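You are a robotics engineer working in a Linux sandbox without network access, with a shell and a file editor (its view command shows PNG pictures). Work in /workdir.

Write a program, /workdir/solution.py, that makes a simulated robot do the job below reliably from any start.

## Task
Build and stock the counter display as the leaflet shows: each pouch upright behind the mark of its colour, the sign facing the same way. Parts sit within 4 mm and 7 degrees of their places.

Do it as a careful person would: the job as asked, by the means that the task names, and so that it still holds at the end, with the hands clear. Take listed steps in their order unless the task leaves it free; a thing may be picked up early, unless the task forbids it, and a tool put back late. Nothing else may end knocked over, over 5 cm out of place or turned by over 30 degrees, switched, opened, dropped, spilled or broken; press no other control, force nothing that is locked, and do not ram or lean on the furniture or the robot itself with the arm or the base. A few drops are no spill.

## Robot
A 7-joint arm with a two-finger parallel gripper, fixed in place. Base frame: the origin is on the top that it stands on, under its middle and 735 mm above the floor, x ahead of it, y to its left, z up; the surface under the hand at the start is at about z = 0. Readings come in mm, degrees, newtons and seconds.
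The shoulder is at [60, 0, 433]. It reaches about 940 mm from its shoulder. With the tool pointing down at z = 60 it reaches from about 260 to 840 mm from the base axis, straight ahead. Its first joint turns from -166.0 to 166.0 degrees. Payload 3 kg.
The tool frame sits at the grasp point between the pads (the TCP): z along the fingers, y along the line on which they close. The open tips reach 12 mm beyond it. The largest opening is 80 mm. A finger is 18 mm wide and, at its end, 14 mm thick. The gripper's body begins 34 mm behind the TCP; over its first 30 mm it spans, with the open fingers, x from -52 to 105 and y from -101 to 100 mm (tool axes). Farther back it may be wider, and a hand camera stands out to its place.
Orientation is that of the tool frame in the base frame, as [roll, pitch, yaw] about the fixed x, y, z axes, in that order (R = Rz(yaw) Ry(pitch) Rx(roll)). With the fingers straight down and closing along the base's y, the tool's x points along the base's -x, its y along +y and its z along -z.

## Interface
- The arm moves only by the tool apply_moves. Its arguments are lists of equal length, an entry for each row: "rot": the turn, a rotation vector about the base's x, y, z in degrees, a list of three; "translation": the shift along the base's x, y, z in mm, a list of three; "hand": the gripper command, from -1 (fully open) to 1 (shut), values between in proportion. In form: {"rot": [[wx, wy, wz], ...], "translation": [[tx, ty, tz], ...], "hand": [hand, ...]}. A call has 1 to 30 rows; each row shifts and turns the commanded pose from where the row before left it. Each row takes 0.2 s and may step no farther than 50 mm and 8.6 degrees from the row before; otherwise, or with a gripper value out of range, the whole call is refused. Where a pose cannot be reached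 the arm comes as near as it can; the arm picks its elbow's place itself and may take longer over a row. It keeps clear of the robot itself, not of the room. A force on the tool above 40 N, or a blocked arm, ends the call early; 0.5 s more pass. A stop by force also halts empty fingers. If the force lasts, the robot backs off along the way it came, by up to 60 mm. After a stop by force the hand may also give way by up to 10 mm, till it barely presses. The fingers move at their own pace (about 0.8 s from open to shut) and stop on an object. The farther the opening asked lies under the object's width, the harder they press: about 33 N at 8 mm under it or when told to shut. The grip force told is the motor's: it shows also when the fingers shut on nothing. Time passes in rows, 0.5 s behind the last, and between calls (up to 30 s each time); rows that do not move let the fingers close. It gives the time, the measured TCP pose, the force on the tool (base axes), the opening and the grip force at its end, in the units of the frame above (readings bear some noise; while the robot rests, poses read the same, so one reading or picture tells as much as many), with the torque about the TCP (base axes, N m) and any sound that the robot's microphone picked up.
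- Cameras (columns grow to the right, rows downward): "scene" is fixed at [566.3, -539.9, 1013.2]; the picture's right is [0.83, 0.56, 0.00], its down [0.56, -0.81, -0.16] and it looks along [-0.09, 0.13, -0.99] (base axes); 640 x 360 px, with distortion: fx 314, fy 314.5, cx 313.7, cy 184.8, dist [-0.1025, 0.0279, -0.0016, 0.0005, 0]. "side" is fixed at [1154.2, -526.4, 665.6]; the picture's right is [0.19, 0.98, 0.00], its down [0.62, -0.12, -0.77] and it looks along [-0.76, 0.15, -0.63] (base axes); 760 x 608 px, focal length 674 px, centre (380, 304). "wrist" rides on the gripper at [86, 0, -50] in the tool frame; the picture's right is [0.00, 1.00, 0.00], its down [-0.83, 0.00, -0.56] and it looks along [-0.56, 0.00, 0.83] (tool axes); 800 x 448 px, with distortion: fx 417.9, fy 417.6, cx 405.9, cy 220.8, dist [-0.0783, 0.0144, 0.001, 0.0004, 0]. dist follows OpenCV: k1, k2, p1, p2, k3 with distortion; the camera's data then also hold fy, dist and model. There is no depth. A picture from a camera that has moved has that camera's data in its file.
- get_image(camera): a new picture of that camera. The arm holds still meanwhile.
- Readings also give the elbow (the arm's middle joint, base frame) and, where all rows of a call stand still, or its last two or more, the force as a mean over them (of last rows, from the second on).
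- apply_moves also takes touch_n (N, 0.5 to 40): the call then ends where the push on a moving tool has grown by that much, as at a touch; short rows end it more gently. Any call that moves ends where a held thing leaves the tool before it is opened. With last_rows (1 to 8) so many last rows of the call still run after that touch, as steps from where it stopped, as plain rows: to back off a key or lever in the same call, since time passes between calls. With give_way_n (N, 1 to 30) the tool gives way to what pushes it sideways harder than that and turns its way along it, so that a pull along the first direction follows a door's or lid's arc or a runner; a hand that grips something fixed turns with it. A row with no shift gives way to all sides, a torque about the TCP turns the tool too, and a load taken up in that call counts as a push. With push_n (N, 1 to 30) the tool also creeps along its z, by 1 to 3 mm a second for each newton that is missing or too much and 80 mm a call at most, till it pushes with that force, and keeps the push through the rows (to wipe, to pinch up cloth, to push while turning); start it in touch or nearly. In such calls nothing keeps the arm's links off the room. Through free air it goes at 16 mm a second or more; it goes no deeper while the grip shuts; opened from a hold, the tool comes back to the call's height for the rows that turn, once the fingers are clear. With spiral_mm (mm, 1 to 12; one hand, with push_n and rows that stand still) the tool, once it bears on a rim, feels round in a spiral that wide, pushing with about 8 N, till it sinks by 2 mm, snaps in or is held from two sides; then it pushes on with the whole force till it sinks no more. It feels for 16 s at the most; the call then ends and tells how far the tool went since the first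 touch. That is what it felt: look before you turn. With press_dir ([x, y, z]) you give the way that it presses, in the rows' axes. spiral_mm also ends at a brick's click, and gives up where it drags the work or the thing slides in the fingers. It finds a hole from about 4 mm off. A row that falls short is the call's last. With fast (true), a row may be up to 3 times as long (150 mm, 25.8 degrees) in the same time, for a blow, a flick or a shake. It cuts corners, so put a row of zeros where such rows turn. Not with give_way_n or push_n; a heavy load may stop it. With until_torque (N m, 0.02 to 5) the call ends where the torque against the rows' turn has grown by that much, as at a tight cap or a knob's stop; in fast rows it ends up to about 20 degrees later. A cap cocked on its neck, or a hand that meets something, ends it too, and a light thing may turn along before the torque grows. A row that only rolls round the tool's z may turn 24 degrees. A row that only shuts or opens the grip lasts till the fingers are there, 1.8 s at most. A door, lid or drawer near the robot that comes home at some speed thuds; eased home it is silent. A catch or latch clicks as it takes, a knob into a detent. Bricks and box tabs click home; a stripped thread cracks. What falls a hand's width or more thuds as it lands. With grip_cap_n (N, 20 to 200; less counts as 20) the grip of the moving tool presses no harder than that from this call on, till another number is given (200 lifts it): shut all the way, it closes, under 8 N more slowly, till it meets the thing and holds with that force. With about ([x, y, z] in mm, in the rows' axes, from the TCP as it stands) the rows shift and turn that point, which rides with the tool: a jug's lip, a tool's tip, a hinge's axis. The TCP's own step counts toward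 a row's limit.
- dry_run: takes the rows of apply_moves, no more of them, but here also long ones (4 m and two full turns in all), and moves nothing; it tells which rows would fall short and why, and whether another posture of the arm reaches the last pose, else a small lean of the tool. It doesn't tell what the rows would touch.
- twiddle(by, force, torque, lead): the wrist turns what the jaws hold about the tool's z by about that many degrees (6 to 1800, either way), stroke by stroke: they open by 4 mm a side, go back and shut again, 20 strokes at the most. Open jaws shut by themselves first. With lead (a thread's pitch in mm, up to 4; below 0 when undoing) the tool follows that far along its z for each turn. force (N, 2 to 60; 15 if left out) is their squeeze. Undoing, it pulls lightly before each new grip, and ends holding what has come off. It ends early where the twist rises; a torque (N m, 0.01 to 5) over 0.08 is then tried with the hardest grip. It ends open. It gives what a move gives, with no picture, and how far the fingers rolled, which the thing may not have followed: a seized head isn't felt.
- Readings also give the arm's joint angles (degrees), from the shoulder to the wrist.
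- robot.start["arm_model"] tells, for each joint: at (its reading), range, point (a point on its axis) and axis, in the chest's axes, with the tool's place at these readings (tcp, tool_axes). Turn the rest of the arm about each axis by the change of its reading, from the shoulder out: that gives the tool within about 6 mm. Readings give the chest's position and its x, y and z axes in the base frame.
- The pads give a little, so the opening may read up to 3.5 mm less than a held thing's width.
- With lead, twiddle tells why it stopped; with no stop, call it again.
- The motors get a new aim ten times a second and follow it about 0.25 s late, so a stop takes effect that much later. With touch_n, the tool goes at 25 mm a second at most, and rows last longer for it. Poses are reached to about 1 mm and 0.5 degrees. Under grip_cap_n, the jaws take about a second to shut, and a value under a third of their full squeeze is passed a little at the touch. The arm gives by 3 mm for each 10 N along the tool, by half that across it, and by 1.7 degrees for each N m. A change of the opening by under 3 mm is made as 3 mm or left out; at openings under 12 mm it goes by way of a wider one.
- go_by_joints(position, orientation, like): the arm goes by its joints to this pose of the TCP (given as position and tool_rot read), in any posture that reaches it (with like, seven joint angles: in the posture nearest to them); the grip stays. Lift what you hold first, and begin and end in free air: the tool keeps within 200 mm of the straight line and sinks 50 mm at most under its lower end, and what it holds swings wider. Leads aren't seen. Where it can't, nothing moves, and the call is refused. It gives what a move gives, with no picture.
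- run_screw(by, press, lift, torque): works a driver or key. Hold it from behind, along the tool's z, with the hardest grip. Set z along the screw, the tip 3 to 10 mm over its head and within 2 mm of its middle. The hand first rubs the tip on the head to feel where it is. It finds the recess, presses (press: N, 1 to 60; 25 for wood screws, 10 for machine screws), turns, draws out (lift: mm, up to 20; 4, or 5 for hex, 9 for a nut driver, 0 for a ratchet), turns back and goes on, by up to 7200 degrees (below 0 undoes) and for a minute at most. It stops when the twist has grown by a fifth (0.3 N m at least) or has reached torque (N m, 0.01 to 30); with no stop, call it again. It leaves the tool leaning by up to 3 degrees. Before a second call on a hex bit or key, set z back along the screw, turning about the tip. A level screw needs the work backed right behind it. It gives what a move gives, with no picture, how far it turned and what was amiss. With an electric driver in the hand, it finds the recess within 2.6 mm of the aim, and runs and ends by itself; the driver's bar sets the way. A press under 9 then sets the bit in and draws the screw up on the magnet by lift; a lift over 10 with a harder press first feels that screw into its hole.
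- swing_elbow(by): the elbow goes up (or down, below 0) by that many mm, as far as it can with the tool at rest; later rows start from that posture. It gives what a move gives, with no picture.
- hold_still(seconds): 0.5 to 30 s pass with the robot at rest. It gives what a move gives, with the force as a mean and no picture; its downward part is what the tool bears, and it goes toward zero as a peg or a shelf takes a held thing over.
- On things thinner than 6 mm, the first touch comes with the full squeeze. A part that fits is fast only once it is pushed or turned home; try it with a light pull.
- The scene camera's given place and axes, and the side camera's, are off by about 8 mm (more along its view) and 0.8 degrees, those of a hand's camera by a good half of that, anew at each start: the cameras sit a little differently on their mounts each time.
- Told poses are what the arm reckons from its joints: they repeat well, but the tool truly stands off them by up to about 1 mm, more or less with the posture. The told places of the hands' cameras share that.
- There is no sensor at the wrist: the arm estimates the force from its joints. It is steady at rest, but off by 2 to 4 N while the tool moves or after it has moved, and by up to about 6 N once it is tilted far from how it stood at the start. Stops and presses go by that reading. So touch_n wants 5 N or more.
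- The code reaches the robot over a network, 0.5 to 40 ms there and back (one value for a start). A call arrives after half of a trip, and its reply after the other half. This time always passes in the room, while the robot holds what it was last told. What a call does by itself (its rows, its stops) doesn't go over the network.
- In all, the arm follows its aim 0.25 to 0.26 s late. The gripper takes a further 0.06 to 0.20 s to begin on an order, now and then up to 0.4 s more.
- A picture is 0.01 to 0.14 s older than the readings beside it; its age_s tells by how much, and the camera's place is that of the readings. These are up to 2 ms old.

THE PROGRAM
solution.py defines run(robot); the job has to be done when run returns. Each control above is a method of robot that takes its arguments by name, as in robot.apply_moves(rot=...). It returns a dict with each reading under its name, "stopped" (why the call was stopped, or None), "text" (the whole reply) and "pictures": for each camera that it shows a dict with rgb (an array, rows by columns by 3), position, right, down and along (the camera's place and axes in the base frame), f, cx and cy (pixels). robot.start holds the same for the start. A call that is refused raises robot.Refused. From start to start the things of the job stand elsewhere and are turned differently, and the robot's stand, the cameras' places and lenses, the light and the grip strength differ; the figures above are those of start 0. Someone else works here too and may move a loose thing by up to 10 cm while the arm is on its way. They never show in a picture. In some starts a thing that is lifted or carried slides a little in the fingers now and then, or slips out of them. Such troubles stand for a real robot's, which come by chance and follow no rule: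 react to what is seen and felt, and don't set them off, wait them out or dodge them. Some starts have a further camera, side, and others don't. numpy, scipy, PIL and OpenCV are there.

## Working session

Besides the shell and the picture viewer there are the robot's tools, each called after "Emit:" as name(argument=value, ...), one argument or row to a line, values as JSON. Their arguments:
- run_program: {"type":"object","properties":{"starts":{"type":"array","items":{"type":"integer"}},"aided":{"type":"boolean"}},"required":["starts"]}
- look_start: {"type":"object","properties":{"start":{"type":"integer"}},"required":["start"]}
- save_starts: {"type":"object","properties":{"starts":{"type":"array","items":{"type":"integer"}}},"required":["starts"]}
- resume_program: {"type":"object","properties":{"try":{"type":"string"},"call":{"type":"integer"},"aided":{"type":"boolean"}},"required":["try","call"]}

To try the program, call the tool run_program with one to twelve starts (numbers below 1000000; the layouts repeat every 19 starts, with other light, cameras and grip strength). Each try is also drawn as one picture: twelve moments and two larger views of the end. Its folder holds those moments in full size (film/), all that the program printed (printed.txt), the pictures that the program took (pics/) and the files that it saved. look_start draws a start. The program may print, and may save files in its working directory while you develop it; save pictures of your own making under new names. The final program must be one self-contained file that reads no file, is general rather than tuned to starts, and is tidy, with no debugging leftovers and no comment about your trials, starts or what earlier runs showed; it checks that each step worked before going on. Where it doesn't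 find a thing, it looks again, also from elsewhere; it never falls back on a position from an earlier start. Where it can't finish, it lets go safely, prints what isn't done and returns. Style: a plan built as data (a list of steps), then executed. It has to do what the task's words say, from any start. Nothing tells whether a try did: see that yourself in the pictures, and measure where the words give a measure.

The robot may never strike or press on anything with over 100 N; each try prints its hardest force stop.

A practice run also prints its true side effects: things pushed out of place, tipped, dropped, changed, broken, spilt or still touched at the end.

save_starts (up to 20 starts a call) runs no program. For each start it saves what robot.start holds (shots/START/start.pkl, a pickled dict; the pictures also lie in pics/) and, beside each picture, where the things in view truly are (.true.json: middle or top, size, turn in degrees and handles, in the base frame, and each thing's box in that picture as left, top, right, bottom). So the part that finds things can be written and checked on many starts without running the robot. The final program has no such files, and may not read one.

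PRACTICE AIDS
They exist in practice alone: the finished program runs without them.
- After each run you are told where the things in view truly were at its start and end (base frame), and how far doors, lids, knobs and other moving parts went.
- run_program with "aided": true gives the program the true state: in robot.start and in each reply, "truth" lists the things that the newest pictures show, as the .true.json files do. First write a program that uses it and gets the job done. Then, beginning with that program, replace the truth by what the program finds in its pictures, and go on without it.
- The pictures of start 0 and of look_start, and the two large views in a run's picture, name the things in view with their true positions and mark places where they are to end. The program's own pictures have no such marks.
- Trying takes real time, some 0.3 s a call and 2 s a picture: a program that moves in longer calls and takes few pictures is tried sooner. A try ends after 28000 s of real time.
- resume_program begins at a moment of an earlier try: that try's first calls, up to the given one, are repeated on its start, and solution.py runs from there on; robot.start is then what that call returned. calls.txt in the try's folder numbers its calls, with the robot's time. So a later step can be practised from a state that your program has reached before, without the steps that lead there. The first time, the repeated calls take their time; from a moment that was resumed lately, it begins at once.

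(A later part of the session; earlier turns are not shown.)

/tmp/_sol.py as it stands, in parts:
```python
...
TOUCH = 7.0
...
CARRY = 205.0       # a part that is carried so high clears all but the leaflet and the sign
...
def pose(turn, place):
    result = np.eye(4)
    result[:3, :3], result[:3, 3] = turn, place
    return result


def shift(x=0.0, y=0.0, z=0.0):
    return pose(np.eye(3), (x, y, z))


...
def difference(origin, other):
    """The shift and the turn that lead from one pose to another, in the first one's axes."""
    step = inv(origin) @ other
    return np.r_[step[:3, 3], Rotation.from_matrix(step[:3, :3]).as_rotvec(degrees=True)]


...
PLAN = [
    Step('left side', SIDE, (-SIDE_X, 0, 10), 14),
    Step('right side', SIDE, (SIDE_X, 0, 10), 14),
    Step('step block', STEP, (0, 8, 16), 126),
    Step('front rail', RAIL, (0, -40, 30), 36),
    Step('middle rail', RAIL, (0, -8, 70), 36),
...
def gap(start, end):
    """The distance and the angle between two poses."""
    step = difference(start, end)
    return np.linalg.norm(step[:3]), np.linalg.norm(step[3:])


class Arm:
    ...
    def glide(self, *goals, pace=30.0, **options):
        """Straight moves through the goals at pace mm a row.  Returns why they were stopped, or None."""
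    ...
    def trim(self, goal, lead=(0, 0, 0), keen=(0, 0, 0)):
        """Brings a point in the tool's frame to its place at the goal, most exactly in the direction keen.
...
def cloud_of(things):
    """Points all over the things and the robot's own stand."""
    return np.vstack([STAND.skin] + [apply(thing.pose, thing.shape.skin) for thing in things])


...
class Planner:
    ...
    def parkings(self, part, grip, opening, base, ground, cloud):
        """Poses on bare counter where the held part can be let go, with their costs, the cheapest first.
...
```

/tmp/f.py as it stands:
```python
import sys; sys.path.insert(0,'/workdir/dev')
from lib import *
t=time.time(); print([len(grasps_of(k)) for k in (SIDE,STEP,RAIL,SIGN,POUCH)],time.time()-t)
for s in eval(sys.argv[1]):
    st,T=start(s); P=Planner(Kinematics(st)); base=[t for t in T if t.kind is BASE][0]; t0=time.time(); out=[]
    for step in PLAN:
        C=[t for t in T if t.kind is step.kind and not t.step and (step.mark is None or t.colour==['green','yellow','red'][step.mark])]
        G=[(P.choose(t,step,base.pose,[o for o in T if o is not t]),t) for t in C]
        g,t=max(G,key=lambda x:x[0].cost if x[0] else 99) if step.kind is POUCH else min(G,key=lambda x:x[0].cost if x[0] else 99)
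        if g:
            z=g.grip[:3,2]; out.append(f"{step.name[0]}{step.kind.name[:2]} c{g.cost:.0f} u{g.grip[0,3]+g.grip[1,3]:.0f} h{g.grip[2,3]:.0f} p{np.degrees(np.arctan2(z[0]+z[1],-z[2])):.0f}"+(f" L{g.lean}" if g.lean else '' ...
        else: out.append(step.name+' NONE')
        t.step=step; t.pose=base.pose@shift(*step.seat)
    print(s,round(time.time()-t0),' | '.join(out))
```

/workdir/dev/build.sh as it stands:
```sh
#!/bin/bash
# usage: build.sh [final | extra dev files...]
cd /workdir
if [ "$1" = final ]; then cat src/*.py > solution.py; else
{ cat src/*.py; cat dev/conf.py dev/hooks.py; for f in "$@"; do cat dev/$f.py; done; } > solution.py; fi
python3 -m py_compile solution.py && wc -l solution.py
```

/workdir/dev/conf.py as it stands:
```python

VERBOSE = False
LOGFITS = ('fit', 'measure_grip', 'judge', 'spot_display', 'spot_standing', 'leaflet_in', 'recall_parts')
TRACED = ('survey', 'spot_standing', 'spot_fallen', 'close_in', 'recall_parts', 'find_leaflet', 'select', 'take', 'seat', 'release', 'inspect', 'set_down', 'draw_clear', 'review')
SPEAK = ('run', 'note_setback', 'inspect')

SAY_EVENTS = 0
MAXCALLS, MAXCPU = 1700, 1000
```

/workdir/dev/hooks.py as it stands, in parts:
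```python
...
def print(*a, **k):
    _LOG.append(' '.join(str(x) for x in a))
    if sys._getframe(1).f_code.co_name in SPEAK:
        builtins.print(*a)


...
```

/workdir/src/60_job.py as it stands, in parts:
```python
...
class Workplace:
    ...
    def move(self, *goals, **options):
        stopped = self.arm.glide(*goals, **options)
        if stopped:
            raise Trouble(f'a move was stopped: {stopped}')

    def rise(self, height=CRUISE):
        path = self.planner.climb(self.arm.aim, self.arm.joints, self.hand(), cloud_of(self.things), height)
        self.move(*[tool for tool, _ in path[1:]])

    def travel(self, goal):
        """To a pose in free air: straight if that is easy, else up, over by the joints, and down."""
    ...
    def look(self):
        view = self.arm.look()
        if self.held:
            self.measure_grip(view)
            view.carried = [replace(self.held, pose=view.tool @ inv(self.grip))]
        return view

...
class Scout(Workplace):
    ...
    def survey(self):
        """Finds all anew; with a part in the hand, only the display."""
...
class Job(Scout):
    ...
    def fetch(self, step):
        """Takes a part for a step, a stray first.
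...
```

```bash
cd /workdir; cat > dev/i3.py <<'E'


SUBSET, POOL, DROPS, SHARE, SEED, LOW = [0, 1, 3], None, [1, 3], (0.0, 0.6), 3, 0.3
MAXCALLS, MAXCPU = 750, 450
E
dev/build.sh i3 inject
```

```text
2453 solution.py
```

Emit:
run_program(
  starts=[7,16,13,10],
  aided=true,
)

```text
start 7: the program ran to its end; ended at 875 s after 436 calls; force stops 0; side effects: none; picture: runs/053_start7/film.png
truly, at the start (base frame, mm): display base middle [432.0, -337.0, 12.0], turned -110.0 degrees; display side middle [69.0, -267.0, 90.0], turned 7.0 degrees; display side middle [158.0, -255.0, 90.0], turned 7.0 degrees; blue step block middle [716.0, -491.0, 37.0], turned 1.0 degrees; pink rail middle [146.0, -472.0, 24.0], turned 7.0 degrees; pink rail middle [141.0, -432.0, 24.0], turned 7.0 degrees; pink rail middle [136.0, -393.0, 24.0], turned 7.0 degrees; yellow sign board middle [131.0, -353.0, 40.0], turned 7.0 degrees; chilli pouch middle [635.0, -430.0, 52.0], turned 1.0 degrees; lime pouch middle [715.0, -428.0, 52.0], turned 1.0 degrees; cheese pouch middle [795.0, -427.0, 52.0], turned 1.0 degrees; cheese pouch middle [633.0, -350.0, 52.0], turned 1.0 degrees; chilli pouch middle [713.0, -348.0, 52.0], turned 1.0 degrees; lime pouch middle [793.0, -347.0, 52.0], turned 1.0 degrees; counter display leaflet middle [444.0, -53.0, 133.0], turned 2.0 degrees; pouch tray middle [714.0, -383.0, 13.0], turned 1.0 degrees
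truly, at the end (base frame, mm): display base middle [432.0, -337.0, 12.0], turned -110.0 degrees; display side middle [400.0, -426.0, 94.0], turned -110.0 degrees; display side middle [465.0, -247.0, 94.0], turned -110.0 degrees; blue step block middle [716.0, -491.0, 37.0], turned 1.0 degrees; pink rail middle [395.0, -323.0, 48.0], turned 70.0 degrees; pink rail middle [141.0, -432.0, 24.0], turned 7.0 degrees; pink rail middle [136.0, -393.0, 24.0], turned 7.0 degrees; yellow sign board middle [131.0, -349.0, 40.0], turned 7.0 degrees; chilli pouch middle [635.0, -430.0, 52.0], turned 1.0 degrees; lime pouch middle [715.0, -428.0, 52.0], turned 1.0 degrees; cheese pouch middle [795.0, -427.0, 52.0], turned 1.0 degrees; cheese pouch middle [633.0, -350.0, 52.0], turned 1.0 degrees; chilli pouch middle [713.0, -348.0, 52.0], turned 1.0 degrees; lime pouch middle [793.0, -347.0, 52.0], turned 1.0 degrees; counter display leaflet middle [444.0, -53.0, 133.0], turned 2.0 degrees; pouch tray middle [714.0, -383.0, 13.0], turned 1.0 degrees
Setback: injected right side
Setback: injected front rail
The display is done.
   base [ 431.9 -337.7] -110.1 marks ('green', 'yellow', 'red')
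END calls 436 pics 99 time 874.5 cpu 249

start 16: the program ran to its end; ended at 1451 s after 682 calls; force stops 0; side effects: none; picture: runs/053_start16/film.png
truly, at the start (base frame, mm): display base middle [294.0, -331.0, 12.0], turned 117.0 degrees; display side middle [-39.0, -274.0, 90.0], turned 3.0 degrees; display side middle [51.0, -269.0, 90.0], turned 3.0 degrees; blue step block middle [682.0, -472.0, 37.0], turned 18.0 degrees; pink rail middle [22.0, -484.0, 24.0], turned 3.0 degrees; pink rail middle [20.0, -444.0, 24.0], turned 3.0 degrees; pink rail middle [18.0, -404.0, 24.0], turned 3.0 degrees; yellow sign board middle [16.0, -364.0, 40.0], turned 3.0 degrees; chilli pouch middle [587.0, -437.0, 52.0], turned 18.0 degrees; lime pouch middle [663.0, -412.0, 52.0], turned 18.0 degrees; cheese pouch middle [739.0, -388.0, 52.0], turned 18.0 degrees; cheese pouch middle [562.0, -360.0, 52.0], turned 18.0 degrees; chilli pouch middle [639.0, -336.0, 52.0], turned 18.0 degrees; lime pouch middle [715.0, -311.0, 52.0], turned 18.0 degrees; counter display leaflet middle [441.0, -35.0, 133.0], turned 4.0 degrees; display parts tray middle [16.0, -359.0, 13.0], turned 3.0 degrees
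truly, at the end (base frame, mm): display base middle [294.0, -331.0, 12.0], turned 117.0 degrees; display side middle [336.0, -416.0, 94.0], turned 117.0 degrees; display side middle [250.0, -246.0, 94.0], turned 117.0 degrees; blue step block middle [682.0, -472.0, 37.0], turned 18.0 degrees; pink rail middle [301.0, -175.0, 3.0], turned 1.0 degrees; pink rail middle [20.0, -444.0, 24.0], turned 3.0 degrees; pink rail middle [18.0, -404.0, 24.0], turned 3.0 degrees; yellow sign board middle [16.0, -364.0, 40.0], turned 3.0 degrees; chilli pouch middle [587.0, -437.0, 52.0], turned 18.0 degrees; lime pouch middle [663.0, -412.0, 52.0], turned 18.0 degrees; cheese pouch middle [739.0, -388.0, 52.0], turned 18.0 degrees; cheese pouch middle [562.0, -360.0, 52.0], turned 18.0 degrees; chilli pouch middle [639.0, -336.0, 52.0], turned 18.0 degrees; lime pouch middle [715.0, -311.0, 52.0], turned 18.0 degrees; counter display leaflet middle [441.0, -35.0, 133.0], turned 4.0 degrees
Setback: injected right side
Setback: the side is not where it was
Setback: the side is not where it was
Setback: injected front rail
Setback: the rail is not where it was
, hand=hand, **options))
                        ~~~~~~~~~~~~~~~~~~~~~~^^^^^^^^^^^^^^^^^^^^^^^^^^^^^^^^^^^^^^^^^^^^^^^^^^^^^
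  File "solution.py", line 2285, in call
    raise KeyboardInterrupt('cut off for time')
KeyboardInterrupt: cut off for time

   base [ 293.8 -331.3] 116.5 marks ('green', 'yellow', 'red')
END calls 683 pics 156 time 1451.2 cpu 474

start 13: the program ran to its end; ended at 717 s after 298 calls; force stops 0; side effects: none; picture: runs/053_start13/film.png
truly, at the start (base frame, mm): display base middle [440.0, -364.0, 12.0], turned -28.0 degrees; display side middle [90.0, -272.0, 90.0], turned 2.0 degrees; display side middle [180.0, -269.0, 90.0], turned 2.0 degrees; blue step block middle [744.0, -456.0, 37.0], turned -2.0 degrees; pink rail middle [146.0, -483.0, 24.0], turned 2.0 degrees; pink rail middle [145.0, -443.0, 24.0], turned 2.0 degrees; pink rail middle [144.0, -403.0, 24.0], turned 2.0 degrees; yellow sign board middle [143.0, -363.0, 40.0], turned 2.0 degrees; chilli pouch middle [666.0, -390.0, 52.0], turned -2.0 degrees; lime pouch middle [746.0, -393.0, 52.0], turned -2.0 degrees; cheese pouch middle [826.0, -395.0, 52.0], turned -2.0 degrees; cheese pouch middle [669.0, -310.0, 52.0], turned -2.0 degrees; chilli pouch middle [749.0, -313.0, 52.0], turned -2.0 degrees; lime pouch middle [829.0, -315.0, 52.0], turned -2.0 degrees; counter display leaflet middle [540.0, -34.0, 133.0], turned -10.0 degrees
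truly, at the end (base frame, mm): display base middle [440.0, -363.0, 12.0], turned -29.0 degrees; display side middle [476.0, -496.0, 12.0], turned 61.0 degrees; display side middle [356.0, -318.0, 94.0], turned -29.0 degrees; blue step block middle [744.0, -456.0, 37.0], turned -2.0 degrees; pink rail middle [146.0, -483.0, 24.0], turned 2.0 degrees; pink rail middle [145.0, -443.0, 24.0], turned 2.0 degrees; pink rail middle [144.0, -403.0, 24.0], turned 2.0 degrees; yellow sign board middle [143.0, -363.0, 40.0], turned 2.0 degrees; chilli pouch middle [666.0, -390.0, 52.0], turned -2.0 degrees; lime pouch middle [746.0, -393.0, 52.0], turned -2.0 degrees; cheese pouch middle [826.0, -395.0, 52.0], turned -2.0 degrees; cheese pouch middle [669.0, -310.0, 52.0], turned -2.0 degrees; chilli pouch middle [749.0, -313.0, 52.0], turned -2.0 degrees; lime pouch middle [829.0, -315.0, 52.0], turned -2.0 degrees
Setback: injected right side
Setback: a swing was stopped: it found no way there; nothing moved
Setback: the base is not to be found
Setback: the base is not to be found
Setback: the base is not to be found
Setback: the base is not to be found
Setback: the base is not to be found
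Setback: the base is not to be found
Setback: the base is not to be found
Setback: the base is not to be found
Setback: the base is not to be found
Setback: the base is not to be found
Setback: the base is not to be found
Setback: the base is not to be found
Setback: the base is not to be found
Setback: the base is not to be found
Setback: the base is not to be found
Setback: the base is not to be found
Setback: the base is not to be found
Setback: the base is not to be found
Setback: the base is not to be found
Setback: the side has left the hand
Not done: right side, front rail
   base [ 440.1 -361.6] -28.5 marks ('green', 'yellow', 'red')
END calls 298 pics 129 time 716.6 cpu 437

start 10: the program ran to its end; ended at 1473 s after 714 calls; force stops 0; side effects: none; picture: runs/053_start10/film.png
truly, at the start (base frame, mm): display base middle [411.0, -418.0, 12.0], turned 76.0 degrees; display side middle [110.0, -260.0, 90.0], turned -4.0 degrees; display side middle [200.0, -265.0, 90.0], turned -4.0 degrees; blue step block middle [696.0, -484.0, 37.0], turned -3.0 degrees; pink rail middle [147.0, -475.0, 24.0], turned -4.0 degrees; pink rail middle [149.0, -435.0, 24.0], turned -4.0 degrees; pink rail middle [152.0, -396.0, 24.0], turned -4.0 degrees; yellow sign board middle [154.0, -356.0, 40.0], turned -4.0 degrees; chilli pouch middle [620.0, -417.0, 52.0], turned -3.0 degrees; lime pouch middle [700.0, -422.0, 52.0], turned -3.0 degrees; cheese pouch middle [780.0, -426.0, 52.0], turned -3.0 degrees; cheese pouch middle [624.0, -337.0, 52.0], turned -3.0 degrees; chilli pouch middle [704.0, -342.0, 52.0], turned -3.0 degrees; lime pouch middle [784.0, -346.0, 52.0], turned -3.0 degrees; counter display leaflet middle [491.0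, -44.0, 133.0], turned 9.0 degrees
truly, at the end (base frame, mm): display base middle [410.0, -418.0, 12.0], turned 76.0 degrees; display side middle [435.0, -326.0, 94.0], turned 76.0 degrees; display side middle [387.0, -511.0, 94.0], turned 76.0 degrees; blue step block middle [696.0, -484.0, 37.0], turned -3.0 degrees; pink rail middle [-16.0, -419.0, 23.0], turned 7.0 degrees; pink rail middle [148.0, -436.0, 24.0], turned -3.0 degrees; pink rail middle [150.0, -393.0, 24.0], turned -3.0 degrees; yellow sign board middle [152.0, -351.0, 40.0], turned -3.0 degrees; chilli pouch middle [620.0, -417.0, 52.0], turned -3.0 degrees; lime pouch middle [700.0, -422.0, 52.0], turned -3.0 degrees; cheese pouch middle [780.0, -426.0, 52.0], turned -3.0 degrees; cheese pouch middle [624.0, -337.0, 52.0], turned -3.0 degrees; chilli pouch middle [704.0, -342.0, 52.0], turned -3.0 degrees; lime pouch middle [784.0, -346.0, 52.0], turned -3.0 degrees
Setback: injected right side low
Setback: injected front rail
Setback: the rail is not where it was
Setback: the rail is not where it was
Setback: the rail is not where it was
Setback: the rail is not where it was
ints(position=goal[:3, 3].tolist(), orientation=angles.tolist(),
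                                      like=joints.tolist())
  File "solution.py", line 2285, in call
    raise KeyboardInterrupt('cut off for time')
KeyboardInterrupt: cut off for time

   base [ 410. -418.] 75.5 marks ('green', 'yellow', 'red')
END calls 715 pics 166 time 1473.3 cpu 462
```

```bash
cd /workdir; grep -n -E "Setback|grasp \[|set down|missing .*\[\(|held |take|set_down|\[[0-9]+\] (apply|go_by)" runs/053_start13/log.txt | cut -c1-220 | head -70
```

```text
48:    grasp [  0.    12.   108.42] z [ 0.    0.26 -0.97] x [0.   0.97 0.26] lean [0. 0. 0.] cost 3.6 at [ 180.28 -267.45    6.18] seat [-95.2   0.   10. ] width 5.5 cpu 2.1
49:[67] t=128.8 take left side
52:    held display side v22 off [-0.59 -0.87 -0.69] tilt 0 o=5.5
55:    held display side v23 off [-0.04 -0.64 -0.52] tilt 0 o=5.5
58:    held display side v24 off [ 0.06 -0.79 -0.82] tilt 0 o=5.5
61:  [98] apply_moves t=198.9 p=[362.2, -307.3, 119.1] F=[0.1, 1.7, 1.8] o=5.5 j=[-59, 24, 12, 143, 29, 21, 43] stop=stopped in row 14: the force on the tool changed by as much  []
62:    held display side v25 off [-0.48 -0.73 -0.57] tilt 0 o=5.5
73:    grasp [  0.    24.   114.86] z [ 0.    0.48 -0.87] x [0.   0.87 0.48] lean [0. 0. 0.] cost 4.3 at [  90.04 -270.18    6.12] seat [95.2  0.  10. ] width 5.5 cpu 0.4
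74:[112] t=221.3 take right side
77:    held display side v31 off [ 0.2  -0.78 -0.51] tilt 0 o=5.9
79:Setback: injected right side
109:    missing {} cpu 12.8 [('side', [330.0, -332.0, 73.0], 31)]
113:    missing {} cpu 32.2 [('side', [330.0, -332.0, 73.0], 31)]
121:    grasp [ -7.44  43.67 155.81] z [ 0.78 -0.17 -0.61] x [-0.62  0.   -0.79] lean (0, 0, 0) cost 9.0 at [ 286.35 -332.95    1.49] seat False width 22 cpu 68.3
122:[188] t=374.2 take right side
126:  [208] apply_moves t=441.3 p=[360.0, -287.3, 139.5] F=[0.7, -0.5, 1.4] o=38.1 j=[-46, 25, -9, 158, -32, -27, -21] stop=stopped in row 6: the force on the tool changed by as much a []
127:    held display side v50 off [ 0.2  -1.59 -3.45] tilt 33 o=20.0
132:[212] t=445.1 set_down right side
133:    held display side v51 off [ 1.27 -0.86  0.01] tilt 23 o=20.0
135:Setback: a swing was stopped: it found no way there; nothing moved
143:Setback: the base is not to be found
150:Setback: the base is not to be found
158:Setback: the base is not to be found
166:Setback: the base is not to be found
173:Setback: the base is not to be found
180:Setback: the base is not to be found
187:Setback: the base is not to be found
194:Setback: the base is not to be found
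201:Setback: the base is not to be found
208:Setback: the base is not to be found
215:Setback: the base is not to be found
222:Setback: the base is not to be found
229:Setback: the base is not to be found
236:Setback: the base is not to be found
243:Setback: the base is not to be found
250:Setback: the base is not to be found
257:Setback: the base is not to be found
264:Setback: the base is not to be found
271:Setback: the base is not to be found
273:[295] t=458.7 set_down right side
274:EVENT     held display side v128 off [ -12.36  192.38 -251.38] tilt 0 o=0.0
275:Setback: the side has left the hand
```

```bash
cd /workdir; for s in 16 10; do echo == $s; grep -n -E "Setback|grasp \[|set down|missing .*\[\(|EVENT|draw_clear|\[[0-9]+\] (apply|go_by)" runs/053_start$s/log.txt | sed 's/ j=.*stop=/ /; s/stopped in row/row/; s/the force on the tool changed by.*/touch/' | cut -c1-200 | awk '!/missing/ || !seen[substr($0,index($0,"[("))]++' ; done
```

```text
== 16
48:    grasp [  0.    42.   148.86] z [ 0.    0.48 -0.87] x [0.   0.87 0.48] lean [0. 0. 0.] cost 3.8 at [ -38.45 -274.36    6.45] seat [-95.2   0.   10. ] width 5.5 cpu 2.1
61:  [101] apply_moves t=205.4 p=[300.3, -435.5, 159.6] F=[-0.6, -1.8, 1.5] o=5.7 row 14: touch
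73:    grasp [  0.    24.   114.86] z [ 0.    0.48 -0.87] x [0.   0.87 0.48] lean [0. 0. 0.] cost 4.4 at [  51.52 -269.78    6.47] seat [95.2  0.  10. ] width 5.5 cpu 0.7
79:Setback: injected right side
82:EVENT     moved v32 call 143 display side [214.0, -229.0, 24.0] yaw -76.0 tilt 93 from [51.0, -269.0, 90.0] yaw 3.0
108:    missing {} cpu 14.3 [('side', [215.0, -230.0, 25.0], 92)]
120:    grasp [  0. -46.  28.] z [ 0.93  0.37 -0.  ] x [ 0.37 -0.93  0.  ] lean (0, 0, 0) cost 5.8 at [ 137.35 -261.85   28.17] seat False width 56 cpu 2.2
132:  [224] apply_moves t=467.8 p=[-170.1, -312.4, 99.6] F=[-1.8, 2.3, 1.5] o=55.4 row 10: touch
134:    set down at [-226.2  -312.61   53.  ] tilt 90.0 cpu 59.3
136:    grasp [ 0.    4.   95.91] z [ 0.    0.68 -0.73] x [0.   0.73 0.68] lean [0. 0. 0.] cost 11.1 at [-142.2  -312.65   53.  ] seat [95.2  0.  10. ] width 5.5 cpu 7.1
138:EVENT     moved v53 call 233 display side [-227.0, -311.0, 53.0] yaw 90.0 tilt 90 from [-39.0, -274.0, 90.0] yaw 3.0
143:Setback: the side is not where it was
171:    missing {} cpu 11.9 [('side', [-226.0, -312.0, 53.0], 90)]
177:    grasp [  0.     4.   113.41] z [ 0.    0.68 -0.73] x [0.   0.73 0.68] lean [0. 0. 0.] cost 12.1 at [-142.4  -311.52   53.25] seat [95.2  0.  10. ] width 5.5 cpu 7.9
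183:Setback: the side is not where it was
211:    missing {} cpu 13.1 [('side', [-227.0, -312.0, 54.0], 90)]
217:    grasp [ 0.    4.   95.91] z [ 0.    0.68 -0.73] x [0.   0.73 0.68] lean [0. 0. 0.] cost 16.8 at [-142.73 -311.59   53.46] seat [95.2  0.  10. ] width 5.5 cpu 17.2
218:[353] t=759.4 draw_clear
219:  [357] apply_moves t=802.5 p=[-224.7, -305.3, 91.5] F=[-0.1, -0.2, 2.6] o=0.0 row 15: touch
221:EVENT     moved v85 call 364 display side [-221.0, -251.0, 3.0] yaw -60.0 tilt 90 from [-227.0, -311.0, 53.0] yaw 90.0
249:    missing {} cpu 12.7 [('side', [-221.0, -251.0, 3.0], 90)]
255:    grasp [-10.49  42.   149.63] z [1.   0.   0.03] x [ 0.03  0.   -1.  ] lean (0, 0, 0) cost 5.4 at [-137.05 -251.24    3.23] seat False width 22 cpu 1.0
260:  [430] apply_moves t=975.7 p=[-286.7, -292.9, 12.9] F=[-1.3, 0.1, 1.3] o=37.9 row 6: touch
271:  [450] apply_moves t=1012.7 p=[-234.8, -389.6, 150.0] F=[0.6, -4.4, 2.1] o=21.8 row 9: touch
273:    set down at [-225.81 -431.2    84.  ] tilt 0.0 cpu 12.6
275:    grasp [  0.    42.   147.92] z [ 0.    0.26 -0.97] x [0.   0.97 0.26] lean [0. 0. 0.] cost 3.0 at [-225.81 -431.2     0.  ] seat [95.2  0.  10. ] width 5.5 cpu 4.4
277:EVENT     moved v106 call 459 display side [-226.0, -430.0, 84.0] yaw 0.0 tilt 0 from [-227.0, -311.0, 53.0] yaw 90.0
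291:  [493] apply_moves t=1080.1 p=[214.3, -264.6, 159.4] F=[0.4, -0.6, 1.5] o=5.7 row 14: touch
303:    grasp [ 0.   0.  27.5] z [ 0.  0. -1.] x [-1.  0. -0.] lean [-0.  0.  0.] cost 0.3 at [  22.4  -484.31    6.47] seat [  0. -40.  30.] width 5.5 cpu 7.4
309:Setback: injected front rail
312:EVENT     moved v120 call 538 pink rail [209.0, -420.0, 22.0] yaw 62.0 tilt 87 from [20.0, -444.0, 24.0] yaw 3.0
337:    missing {} cpu 10.7 [('rail', [209.0, -421.0, 23.0], 87)]
350:    grasp [ 0.83 -3.91 18.  ] z [-0.21  0.98 -0.  ] x [0.98 0.21 0.  ] lean (0, 0, 0) cost 6.1 at [ 192.98 -412.29   21.42] seat False width 36.0 cpu 2.6
362:  [620] apply_moves t=1344.7 p=[407.8, -221.8, 110.9] F=[-1.0, 0.2, -1.4] o=35.1 row 10: touch
364:    set down at [ 403.61 -221.72  110.  ] tilt 90.0 cpu 9.7
366:    grasp [24.    0.   25.14] z [-0.14  0.   -0.99] x [-0.99  0.    0.14] lean [-0.  0. -0.] cost 2.7 at [ 403.62 -203.72  110.  ] seat [  0. -40.  30.] width 5.5 cpu 0.8
368:EVENT     moved v141 call 629 pink rail [301.0, -175.0, 3.0] yaw 1.0 tilt 90 from [209.0, -420.0, 22.0] yaw 62.0
372:Setback: the rail is not where it was
399:    missing {} cpu 13.2 [('rail', [302.0, -175.0, 3.0], 89)]
405:[682] t=1451.2 draw_clear
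== 10
53:    grasp [  0.    12.   108.42] z [ 0.    0.26 -0.97] x [0.   0.97 0.26] lean [0. 0. 0.] cost 3.5 at [ 199.78 -264.88    6.22] seat [-95.2   0.   10. ] width 5.5 cpu 2.8
66:  [106] apply_moves t=226.7 p=[375.9, -508.2, 118.5] F=[-0.3, 0.5, 1.0] o=5.5 row 14: touch
78:    grasp [  0.    24.   114.86] z [ 0.    0.48 -0.87] x [0.   0.87 0.48] lean [0. 0. 0.] cost 4.5 at [ 109.72 -259.15    6.44] seat [95.2  0.  10. ] width 5.5 cpu 0.4
84:Setback: injected right side low
124:    grasp [  0.    34.   134.36] z [ 0.    0.48 -0.87] x [0.   0.87 0.48] lean [0. 0. 0.] cost 5.0 at [ 109.64 -259.4     5.74] seat [95.2  0.  10. ] width 5.5 cpu 0.7
137:  [227] apply_moves t=428.2 p=[393.2, -315.8, 155.4] F=[-2.0, -1.1, 1.8] o=5.7 row 3: touch
149:    grasp [ 0.    0.   25.14] z [ 0.14 -0.   -0.99] x [ 0.99 -0.    0.14] lean [ 0. -0.  0.] cost 0.3 at [ 146.19 -475.4     6.09] seat [  0. -40.  30.] width 5.5 cpu 9.7
155:Setback: injected front rail
158:EVENT     moved v64 call 273 pink rail [219.0, -490.0, 30.0] yaw -47.0 tilt 102 from [147.0, -475.0, 24.0] yaw -4.0
182:    missing {} cpu 15.0 [('rail', [218.0, -490.0, 30.0], 102)]
195:    grasp [ 0.  0. 18.] z [-0.21  0.98 -0.  ] x [0.98 0.21 0.  ] lean (0, 0, 0) cost 5.4 at [ 231.6  -478.56   33.79] seat False width 36.0 cpu 2.1
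207:  [356] apply_moves t=695.4 p=[-110.3, -368.5, 110.2] F=[-2.2, -2.1, 0.3] o=35.0 row 10: touch
209:    set down at [-110.41 -368.98  110.  ] tilt 90.0 cpu 7.2
211:    grasp [ 0.    0.   25.92] z [-0.26  0.   -0.97] x [-0.97  0.    0.26] lean [-0.  0. -0.] cost 3.2 at [ -94.84 -378.01  110.  ] seat [  0. -40.  30.] width 5.5 cpu 0.5
213:EVENT     moved v85 call 365 pink rail [-49.0, -261.0, 3.0] yaw -120.0 tilt 90 from [152.0, -396.0, 24.0] yaw -4.0
217:Setback: the rail is not where it was
243:    missing {} cpu 13.2 [('rail', [-49.0, -260.0, 2.0], 91)]
249:    grasp [ -0.8  -11.47  18.  ] z [ 0.07  1.   -0.  ] x [-1.    0.07 -0.  ] lean (0, 0, 0) cost 9.0 at [ -33.   -268.97    2.63] seat False width 36.0 cpu 1.4
261:  [451] apply_moves t=909.5 p=[-55.2, -406.2, 110.9] F=[-2.0, -2.7, -0.5] o=34.8 row 9: touch
263:    set down at [ -50.45 -398.35  110.  ] tilt 90.0 cpu 25.1
265:    grasp [ 0.   0.  27.5] z [ 0.  0. -1.] x [-1.  0. -0.] lean [-0.  0.  0.] cost 2.9 at [ -66.05 -389.37  110.  ] seat [  0. -40.  30.] width 5.5 cpu 1.0
267:EVENT     moved v106 call 460 pink rail [7.0, -289.0, 10.0] yaw 57.0 tilt 85 from [-49.0, -261.0, 3.0] yaw -120.0
271:Setback: the rail is not where it was
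297:    missing {} cpu 12.3 [('rail', [6.0, -289.0, 11.0], 86)]
303:    grasp [34.03  6.93 18.  ] z [ 0.14 -0.99  0.  ] x [-0.99 -0.14  0.  ] lean (0, 0, 0) cost 7.1 at [  -8.59 -279.      9.15] seat False width 36.0 cpu 2.0
309:EVENT     moved v124 call 537 display parts tray [152.0, -350.0, 13.0] yaw -3.0 tilt 0 from [155.0, -351.0, 13.0] yaw -4.0
316:  [546] apply_moves t=1132.9 p=[-110.4, -405.6, 79.3] F=[-2.7, -4.3, -1.3] o=35.0 row 7: touch
318:    set down at [-110.26 -398.12  110.  ] tilt 90.0 cpu 30.6
320:    grasp [-16.     0.    25.14] z [ 0.14 -0.   -0.99] x [ 0.99 -0.    0.14] lean [ 0. -0.  0.] cost 2.4 at [ -92.26 -398.11  110.  ] seat [  0. -40.  30.] width 5.5 cpu 0.6
322:EVENT     moved v127 call 555 pink rail [-111.0, -274.0, 3.0] yaw -90.0 tilt 90 from [-49.0, -261.0, 3.0] yaw -120.0
326:Setback: the rail is not where it was
352:    missing {} cpu 10.1 [('rail', [-111.0, -274.0, 2.0], 90)]
358:    grasp [-35.8  -11.47  18.  ] z [ 0.07  1.   -0.  ] x [ 1.   -0.07  0.  ] lean (0, 0, 0) cost 8.9 at [ -93.33 -273.74    2.45] seat False width 36.0 cpu 1.4
373:  [641] apply_moves t=1322.5 p=[-118.9, -463.5, 146.1] F=[-0.6, -1.5, -1.2] o=34.8 row 10: touch
375:    set down at [-110.57 -458.52  110.  ] tilt 90.0 cpu 5.7
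377:    grasp [-16.    0.   27.5] z [ 0.  0. -1.] x [-1.  0. -0.] lean [-0.  0.  0.] cost 2.1 at [-119.6  -442.95  110.  ] seat [  0. -40.  30.] width 5.5 cpu 0.5
379:EVENT     moved v148 call 650 pink rail [-16.0, -419.0, 23.0] yaw 7.0 tilt 40 from [7.0, -289.0, 10.0] yaw 57.0
380:EVENT     moved v148 call 650 pink rail [148.0, -436.0, 24.0] yaw -3.0 tilt 6 from [149.0, -435.0, 24.0] yaw -4.0
381:EVENT     moved v148 call 650 pink rail [150.0, -393.0, 24.0] yaw -3.0 tilt 5 from [152.0, -396.0, 24.0] yaw -4.0
382:EVENT     moved v148 call 650 yellow sign board [152.0, -351.0, 40.0] yaw -3.0 tilt 8 from [154.0, -356.0, 40.0] yaw -4.0
386:Setback: the rail is not where it was
419:    missing {'rail pink': 1} cpu 59.0 [('sign', [152.0, -351.0, 40.0], 8), ('rail', [-16.0, -418.0, 23.0], 40), ('rail', [147.0, -436.0, 24.0], 6)]
424:    missing {} cpu 11.0 [('sign', [152.0, -351.0, 40.0], 8), ('rail', [-16.0, -418.0, 23.0], 40), ('rail', [147.0, -436.0, 24.0], 6), ('rail', [150.0, -393.0, 24.0], 4)]
430:    grasp [16.   0.  27.5] z [-0.  0. -1.] x [ 1. -0. -0.] lean [ 0. -0. -0.] cost 1.5 at [ 147.02 -434.17    6.36] seat [  0. -40.  30.] width 5.5 cpu 9.6
```

```bash
cd /workdir; (sed -n 196,210p runs/053_start10/log.txt; sed -n 250,264p runs/053_start10/log.txt; sed -n 304,319p runs/053_start10/log.txt; sed -n 359,376p runs/053_start10/log.txt; echo; sed -n 351,365p runs/053_start16/log.txt; echo; grep -A16 "grasp.*False" runs/053_start7/log.txt) | cut -c1-170 | sed 's/fit measure_grip//'
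```

```text
[321] t=624.9 take front rail
    fit fit ['rail'] v[79, 80, 81] d=[ 0.11 -1.02 -0.33 -0.64  0.05  0.05] s=0.94 n=521 ends=0.82 w=3
    fit fit ['rail'] v[79, 80, 81] d=[ 0.06 -1.   -0.33 -0.64  0.06  0.04] s=0.95 n=516 ends=0.83 w=3
    fit fit ['rail'] v[79, 80, 81] d=[ 0.03  0.22  0.07 -0.3  -0.03  0.05] s=0.98 n=240 ends=0.93 w=3
    held pink rail v82 off [-0.35  0.45  0.45] tilt 102 o=35.0
     ['rail'] v[82] d=[-0.17  0.22 -0.45 -0.06  0.16 -0.21] s=0.95 n=42 ends=0.00 w=1
[347] t=674.8 set_down front rail
    held pink rail v83 off [0.16 0.38 0.27] tilt 102 o=35.0
     ['rail'] v[83] d=[-0.14  0.23 -0.36 -0.06  0.19 -0.21] s=1.00 n=42 ends=0.00 w=1
    held pink rail v84 off [-0.34  0.66 -0.07] tilt 90 o=35.0
     ['rail'] v[84] d=[-0.17  0.15 -0.44 -0.04  0.15 -0.16] s=0.95 n=42 ends=0.00 w=1
  [356] apply_moves t=695.4 p=[-110.3, -368.5, 110.2] F=[-2.2, -2.1, 0.3] o=35.0 j=[-115, 60, -2, 88, 5, 110, 1] stop=stopped in row 10: the force on the tool changed by 
[357] t=696.1 release
    set down at [-110.41 -368.98  110.  ] tilt 90.0 cpu 7.2
[359] t=698.7 select front rail
[418] t=801.5 take front rail
    fit fit ['rail'] v[100, 101, 102] d=[-0.7  -0.7  -0.23  0.77  0.01  0.13] s=0.95 n=394 ends=0.81 w=3
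    fit fit ['rail'] v[100, 101, 102] d=[-0.7  -0.77 -0.24  1.22  0.01  0.11] s=0.95 n=360 ends=0.82 w=3
    fit fit ['rail'] v[100, 101, 102] d=[ 0.24  0.13 -0.01 -0.69 -0.01  0.03] s=0.97 n=230 ends=0.85 w=3
    held pink rail v103 off [-0.02  0.04 -0.19] tilt 90 o=34.8
     ['rail'] v[103] d=[-0.12  0.24 -1.   -0.03 -0.05  0.06] s=1.00 n=40 ends=0.00 w=1
[442] t=868.2 set_down front rail
    held pink rail v104 off [ 0.33  0.95 -0.54] tilt 90 o=34.8
     ['rail'] v[104] d=[-0.11  0.28 -0.89 -0.03  0.11 -0.03] s=0.95 n=38 ends=0.00 w=1
    held pink rail v105 off [ 0.37  0.57 -0.75] tilt 90 o=34.8
     ['rail'] v[105] d=[-0.08  0.2  -0.58 -0.01  0.25  0.09] s=0.92 n=38 ends=0.00 w=1
  [451] apply_moves t=909.5 p=[-55.2, -406.2, 110.9] F=[-2.0, -2.7, -0.5] o=34.8 j=[-110, 68, -2, 76, 11, 122, 5] stop=stopped in row 9: the force on the tool changed by 
[452] t=910.2 release
    set down at [ -50.45 -398.35  110.  ] tilt 90.0 cpu 25.1
[454] t=912.9 select front rail
[513] t=1017.6 take front rail
    fit fit ['rail'] v[121, 122, 123] d=[-0.3   0.21  0.12 -0.58  0.02  0.1 ] s=0.94 n=348 ends=0.86 w=3
    fit fit ['rail'] v[121, 122, 123] d=[-0.32  0.21  0.12 -0.6   0.02  0.11] s=0.94 n=348 ends=0.87 w=3
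    fit fit ['rail'] v[121, 122, 123] d=[ 0. -0.  0.  0.  0.  0.] s=0.00 n=0 ends=0.00 w=0
    held pink rail v124 off [-0.77 -0.91  0.45] tilt 85 o=35.0
EVENT     moved v124 call 537 display parts tray [152.0, -350.0, 13.0] yaw -3.0 tilt 0 from [155.0, -351.0, 13.0] yaw -4.0
     ['rail'] v[124] d=[-0.16  0.31 -0.65 -0.   -0.02  0.14] s=0.97 n=40 ends=0.00 w=1
[537] t=1086.9 set_down front rail
    held pink rail v125 off [-0.29 -0.97  0.71] tilt 91 o=35.0
     ['rail'] v[125] d=[-0.07  0.24 -0.27  0.01  0.25  0.19] s=0.93 n=40 ends=0.00 w=1
    held pink rail v126 off [ 2.99 -2.62  0.1 ] tilt 90 o=35.0
     ['rail'] v[126] d=[ 0.12  0.27  0.53  0.03 -0.92  0.16] s=0.90 n=40 ends=0.00 w=1
  [546] apply_moves t=1132.9 p=[-110.4, -405.6, 79.3] F=[-2.7, -4.3, -1.3] o=35.0 j=[-102, 72, -4, 72, -14, 117, -12] stop=stopped in row 7: the force on the tool changed
[547] t=1133.6 release
    set down at [-110.26 -398.12  110.  ] tilt 90.0 cpu 30.6
[549] t=1136.1 select front rail
[608] t=1238.8 take front rail
    fit fit ['rail'] v[142, 143, 144] d=[-0.51 -1.01 -0.13  0.27  0.05  0.11] s=0.94 n=461 ends=0.91 w=3
    fit fit ['rail'] v[142, 143, 144] d=[-0.51 -1.02 -0.13  0.27  0.04  0.1 ] s=0.94 n=461 ends=0.91 w=3
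    fit fit ['rail'] v[142, 143, 144] d=[ 0.38 -0.04  0.04 -0.02  0.03  0.1 ] s=1.00 n=283 ends=0.98 w=3
    held pink rail v145 off [-0.25  3.18  0.22] tilt 90 o=34.8
     ['rail'] v[145] d=[-0.08 -0.16  0.56 -0.05 -0.39  1.  ] s=0.63 n=38 ends=0.00 w=1
     ['rail'] v[145] d=[ 0.    0.06 -0.59 -0.01 -4.01  0.25] s=1.00 n=40 ends=0.00 w=1
     ['rail'] v[145] d=[ 0.01  0.05 -0.64 -0.01 -4.07  0.26] s=0.97 n=38 ends=0.00 w=1
     ['rail'] v[145] d=[ 0.04  0.03 -0.62 -0.14 -4.05  0.26] s=0.97 n=38 ends=0.00 w=1
[632] t=1300.8 set_down front rail
    held pink rail v146 off [0.67 1.17 0.33] tilt 90 o=34.8
     ['rail'] v[146] d=[-0.11  0.06  0.48  0.02  0.36 -0.06] s=0.95 n=38 ends=0.00 w=1
    held pink rail v147 off [0.11 0.74 0.47] tilt 90 o=34.8
     ['rail'] v[147] d=[-0.1   0.12  0.43  0.03  0.44 -0.18] s=1.00 n=38 ends=0.00 w=1
  [641] apply_moves t=1322.5 p=[-118.9, -463.5, 146.1] F=[-0.6, -1.5, -1.2] o=34.8 j=[-125, 67, 2, 70, 29, 120, -159] stop=stopped in row 10: the force on the tool change
[642] t=1323.2 release
    set down at [-110.57 -458.52  110.  ] tilt 90.0 cpu 5.7
[644] t=1325.6 select front rail

[586] t=1266.7 take front rail
    fit fit ['rail'] v[135, 136, 137] d=[-0.28 -0.43 -0.15  0.15 -0.03 -0.16] s=0.92 n=468 ends=0.81 w=3
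    fit fit ['rail'] v[135, 136, 137] d=[-0.28 -0.43 -0.15  0.15 -0.03 -0.16] s=0.92 n=468 ends=0.81 w=3
    fit fit ['rail'] v[135, 136, 137] d=[ 0.  0.  0. -0. -0. -0.] s=0.00 n=0 ends=0.00 w=0
    held pink rail v138 off [ 0.24  0.73 -0.44] tilt 87 o=35.1
     ['rail'] v[138] d=[ 0.13  0.1  -0.09 -0.03 -0.28 -0.1 ] s=0.93 n=56 ends=0.29 w=1
[611] t=1319.2 set_down front rail
    held pink rail v139 off [ 0.13  1.09 -0.36] tilt 87 o=35.1
     ['rail'] v[139] d=[ 0.12  0.28  0.06 -0.05 -0.19 -0.22] s=0.98 n=49 ends=0.50 w=1
    held pink rail v140 off [-0.56  0.8   0.37] tilt 90 o=35.1
     ['rail'] v[140] d=[ 0.02  0.08  0.28 -0.02 -0.17 -0.04] s=0.90 n=50 ends=0.50 w=1
  [620] apply_moves t=1344.7 p=[407.8, -221.8, 110.9] F=[-1.0, 0.2, -1.4] o=35.1 j=[-20, 58, -1, 93, -21, 105, -11] stop=stopped in row 10: the force on the tool changed 
[621] t=1345.4 release
    set down at [ 403.61 -221.72  110.  ] tilt 90.0 cpu 9.7
[623] t=1348.0 select front rail

    grasp [ 10.32  42.   144.64] z [-1.    0.    0.03] x [-0.03  0.   -1.  ] lean (0, 0, 0) cost 6.3 at [ 111.36 -444.46   58.6 ] seat False width 22 cpu 1.9
[214] t=460.8 take right side
    fit fit ['side'] v[51, 52, 53] d=[-0.4  -0.47 -0.21 -0.1   0.01  0.02] s=0.95 n=506 ends=0.95 w=3
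    fit fit ['side'] v[51, 52, 53] d=[-0.4  -0.47 -0.2  -0.1   0.01  0.02] s=0.96 n=507 ends=0.95 w=3
    fit fit ['side'] v[51, 52, 53] d=[ 0.  0.  0.  0. -0. -0.] s=0.00 n=0 ends=0.00 w=0
    held display side v54 off [-1.08  1.28 -0.33] tilt 108 o=23.0
     ['side'] v[54] d=[-0.03 -1.   -0.38  0.07 -0.16 -0.95] s=0.86 n=66 ends=0.91 w=1
[238] t=508.1 set_down right side
    held display side v55 off [-1.68 -0.42  0.12] tilt 108 o=23.0
     ['side'] v[55] d=[-0.01 -1.   -0.47  0.23 -0.17 -1.01] s=0.89 n=65 ends=0.95 w=1
    held display side v56 off [-1.22 -0.67 -1.24] tilt 0 o=23.0
     ['side'] v[56] d=[-0.02 -0.82 -0.1   0.16  0.05 -1.35] s=0.87 n=64 ends=0.95 w=1
  [247] apply_moves t=531.6 p=[323.8, -538.9, 145.4] F=[-1.3, 1.0, -0.1] o=23.0 j=[-84, 54, 0, 106, 96, 90, -159] stop=stopped in row 10: the force on the tool changed by
[248] t=532.4 release
    set down at [ 332.23 -497.53   84.  ] tilt 0.0 cpu 8.3
[250] t=534.8 select right side
    grasp [  0.  42. 146.] z [ 0.  0. -1.] x [-0. -1. -0.] lean [-0.  0.  0.] cost 0.3 at [ 332.23 -497.53    0.  ] seat [95.2  0.  10. ] width 5.5 cpu 0.8
```

```bash
cd /workdir; cat > dev/stand2.py <<'E'

SPEAK += ('_work',)


def _work(self):
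    arm = self.arm
    self.survey()
    step = PLAN[3]
    self.fetch(step)
    self.rise(CARRY)
    self.look()
    ground = self.ground()
    tried = []
    for place, cost in self.planner.parkings(self.held, self.grip, 13, self.base.pose, ground, cloud_of(self.things)):
        if abs(place[2, 0]) < 0.9 or any(np.linalg.norm(np.multiply(gap(place, o), (1, 3))) < 120 for o in tried):
            continue
        tried.append(place)
        goal = place @ self.grip
        e = lambda: '%5.2f' % difference(goal, arm.tool)[4] + '/%5.2f' % difference(goal, arm.tool)[5]
        self.travel(shift(z=35) @ goal)
        self.move(shift(z=10) @ goal, pace=8)
        out = [e()]
        arm.trim(shift(z=10) @ goal)
        out.append(e())
        arm.glide(shift(z=-26) @ arm.aim, pace=1.5, touch_n=TOUCH)
        out.append('touch ' + e())
        z0 = arm.tool[2, 3]
        self.move(shift(z=1.5) @ arm.aim)
        out.append('lift ' + e() + ' dz %.1f' % (arm.tool[2, 3] - z0))
        want = pose(goal[:3, :3], arm.tool[:3, 3])
        for _ in range(4):
            arm.glide(want @ inv(arm.tool) @ arm.aim)
            out.append(e() + ' %.1f' % (arm.tool[2, 3] - z0))
        print(goal[:3, 3].round(), goal[:3, 2].round(1), 'camera up' if goal[2, 0] > 0 else 'camera down', ' | '.join(out))
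        self.move(shift(z=30) @ arm.aim, pace=8)
        if len(tried) > 7:
            break


Job.work = _work
Job.withdraw = lambda self: None
E
dev/build.sh stand2
```

```text
2462 solution.py
```

Emit:
run_program(
  starts=[10,16],
  aided=true,
)

```text
start 10: the program ran to its end; ended at 207 s after 85 calls; force stops 0; side effects: cd rail0 is still touched; picture: runs/054_start10/film.png
truly, at the start (base frame, mm): display base middle [411.0, -418.0, 12.0], turned 76.0 degrees; display side middle [110.0, -260.0, 90.0], turned -4.0 degrees; display side middle [200.0, -265.0, 90.0], turned -4.0 degrees; blue step block middle [696.0, -484.0, 37.0], turned -3.0 degrees; pink rail middle [147.0, -475.0, 24.0], turned -4.0 degrees; pink rail middle [149.0, -435.0, 24.0], turned -4.0 degrees; pink rail middle [152.0, -396.0, 24.0], turned -4.0 degrees; yellow sign board middle [154.0, -356.0, 40.0], turned -4.0 degrees; chilli pouch middle [620.0, -417.0, 52.0], turned -3.0 degrees; lime pouch middle [700.0, -422.0, 52.0], turned -3.0 degrees; cheese pouch middle [780.0, -426.0, 52.0], turned -3.0 degrees; cheese pouch middle [624.0, -337.0, 52.0], turned -3.0 degrees; chilli pouch middle [704.0, -342.0, 52.0], turned -3.0 degrees; lime pouch middle [784.0, -346.0, 52.0], turned -3.0 degrees; counter display leaflet middle [491.0, -44.0, 133.0], turned 9.0 degrees
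truly, at the end (base frame, mm): display base middle [411.0, -418.0, 12.0], turned 76.0 degrees; display side middle [110.0, -260.0, 90.0], turned -4.0 degrees; display side middle [200.0, -265.0, 90.0], turned -4.0 degrees; blue step block middle [696.0, -484.0, 37.0], turned -3.0 degrees; pink rail middle [147.0, -475.0, 226.0], turned -4.0 degrees; pink rail middle [149.0, -435.0, 24.0], turned -4.0 degrees; pink rail middle [152.0, -396.0, 24.0], turned -4.0 degrees; yellow sign board middle [154.0, -356.0, 40.0], turned -4.0 degrees; chilli pouch middle [620.0, -417.0, 52.0], turned -3.0 degrees; lime pouch middle [700.0, -422.0, 52.0], turned -3.0 degrees; cheese pouch middle [780.0, -426.0, 52.0], turned -3.0 degrees; cheese pouch middle [624.0, -337.0, 52.0], turned -3.0 degrees; chilli pouch middle [704.0, -342.0, 52.0], turned -3.0 degrees; lime pouch middle [784.0, -346.0, 52.0], turned -3.0 degrees; display parts tray middle [155.0, -351.0, 13.0], turned -4.0 degrees
Not done: left side, right side, step block, front rail, middle rail, back rail, back middle pouch, back left pouch, back right pouch, front middle pouch, front left pouch, front right pouch, sign
   base [ 411.  -418.1] 75.8 marks ('green', 'yellow', 'red')
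END calls 85 pics 24 time 207.2 cpu 106

start 16: the program ran to its end; ended at 364 s after 174 calls; force stops 0; side effects: cd rail0 is still touched; picture: runs/054_start16/film.png
truly, at the start (base frame, mm): display base middle [294.0, -331.0, 12.0], turned 117.0 degrees; display side middle [-39.0, -274.0, 90.0], turned 3.0 degrees; display side middle [51.0, -269.0, 90.0], turned 3.0 degrees; blue step block middle [682.0, -472.0, 37.0], turned 18.0 degrees; pink rail middle [22.0, -484.0, 24.0], turned 3.0 degrees; pink rail middle [20.0, -444.0, 24.0], turned 3.0 degrees; pink rail middle [18.0, -404.0, 24.0], turned 3.0 degrees; yellow sign board middle [16.0, -364.0, 40.0], turned 3.0 degrees; chilli pouch middle [587.0, -437.0, 52.0], turned 18.0 degrees; lime pouch middle [663.0, -412.0, 52.0], turned 18.0 degrees; cheese pouch middle [739.0, -388.0, 52.0], turned 18.0 degrees; cheese pouch middle [562.0, -360.0, 52.0], turned 18.0 degrees; chilli pouch middle [639.0, -336.0, 52.0], turned 18.0 degrees; lime pouch middle [715.0, -311.0, 52.0], turned 18.0 degrees; counter display leaflet middle [441.0, -35.0, 133.0], turned 4.0 degrees; display parts tray middle [16.0, -359.0, 13.0], turned 3.0 degrees
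truly, at the end (base frame, mm): display base middle [294.0, -331.0, 12.0], turned 117.0 degrees; display side middle [-39.0, -274.0, 90.0], turned 3.0 degrees; display side middle [51.0, -269.0, 90.0], turned 3.0 degrees; blue step block middle [682.0, -472.0, 37.0], turned 18.0 degrees; pink rail middle [434.0, -460.0, 141.0], turned -146.0 degrees; pink rail middle [20.0, -444.0, 24.0], turned 3.0 degrees; pink rail middle [18.0, -404.0, 24.0], turned 3.0 degrees; yellow sign board middle [16.0, -364.0, 40.0], turned 3.0 degrees; chilli pouch middle [587.0, -437.0, 52.0], turned 18.0 degrees; lime pouch middle [663.0, -412.0, 52.0], turned 18.0 degrees; cheese pouch middle [739.0, -388.0, 52.0], turned 18.0 degrees; cheese pouch middle [562.0, -360.0, 52.0], turned 18.0 degrees; chilli pouch middle [639.0, -336.0, 52.0], turned 18.0 degrees; lime pouch middle [715.0, -311.0, 52.0], turned 18.0 degrees; pouch tray middle [649.0, -369.0, 13.0], turned 18.0 degrees; counter display leaflet middle [441.0, -35.0, 133.0], turned 4.0 degrees
[-234. -256.  110.] [ 0.9  0.5 -0. ] camera up -0.07/ 0.01 | -0.07/ 0.01 | touch  0.02/ 0.07 | lift -0.07/ 0.02 dz 1.3 | -0.07/ 0.02 1.3 | -0.08/ 0.03 1.3 |  0.18/ 0.19 1.1 | -0.07/-0.42 2.1
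[ 404. -230.  110.] [-0.  1. -0.] camera up -0.04/-0.12 | -0.04/-0.12 | touch  0.01/-0.03 | lift -0.08/-0.11 dz 1.5 | -0.06/-0.11 1.5 |  0.22/ 0.29 1.2 | -0.07/-0.11 2.2 | -0.02/-0.02 1.1
[-235. -371.  110.] [ 1.  0. -0.] camera up -0.08/ 0.05 | -0.08/ 0.05 | touch -0.08/ 0.07 | lift -0.18/ 0.05 dz 1.1 |  0.22/-0.27 1.0 | -0.18/ 0.06 1.1 |  0.04/ 0.47 0.9 |  0.12/-0.21 2.1
[-221. -289.  110.] [-0.5  0.9 -0. ] camera up  0.02/ 0.07 |  0.02/ 0.07 | touch  0.02/ 0.07 | lift  0.02/ 0.07 dz 1.4 |  0.02/ 0.07 1.4 |  0.02/ 0.07 1.3 |  0.02/ 0.07 1.2 |  0.02/ 0.07 1.2
[ 413. -307.  110.] [-0.9 -0.5 -0. ] camera up  0.02/ 0.07 |  0.02/ 0.07 | touch  0.06/-0.02 | lift  0.02/ 0.07 dz 1.3 |  0.02/ 0.07 1.4 |  0.02/ 0.07 1.3 |  0.02/ 0.07 1.2 |  0.02/ 0.07 1.2
[-233. -276.  110.] [ 0.9 -0.5 -0. ] camera up  0.10/ 0.12 |  0.10/ 0.12 | touch  0.09/ 0.14 | lift  0.02/ 0.07 dz 1.4 |  0.02/ 0.07 1.5 |  0.08/-0.32 1.3 |  0.02/ 0.07 1.3 |  0.02/ 0.07 1.2
[-218. -406.  110.] [-0.9  0.5 -0. ] camera up -0.08/ 0.11 | -0.08/ 0.11 | touch  0.02/ 0.07 | lift  0.02/ 0.07 dz 1.2 |  0.02/ 0.07 1.3 |  0.02/ 0.07 1.3 |  0.02/ 0.07 1.3 |  0.02/ 0.07 1.3
[ 426. -466.  110.] [ 0.9  0.5 -0. ] camera up  0.10/ 0.25 |  0.10/ 0.25 | touch  0.10/ 0.25 | lift  0.04/ 0.17 dz 1.2 | -0.07/-0.22 0.9 |  0.04/ 0.17 1.0 |  0.26/-0.25 1.9 | -0.38/ 0.04 0.6
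Not done: left side, right side, step block, front rail, middle rail, back rail, back middle pouch, back left pouch, back right pouch, front middle pouch, front left pouch, front right pouch, sign
   base [ 294.5 -331.3] 116.5 marks ('green', 'yellow', 'red')
END calls 174 pics 24 time 364.3 cpu 117
```

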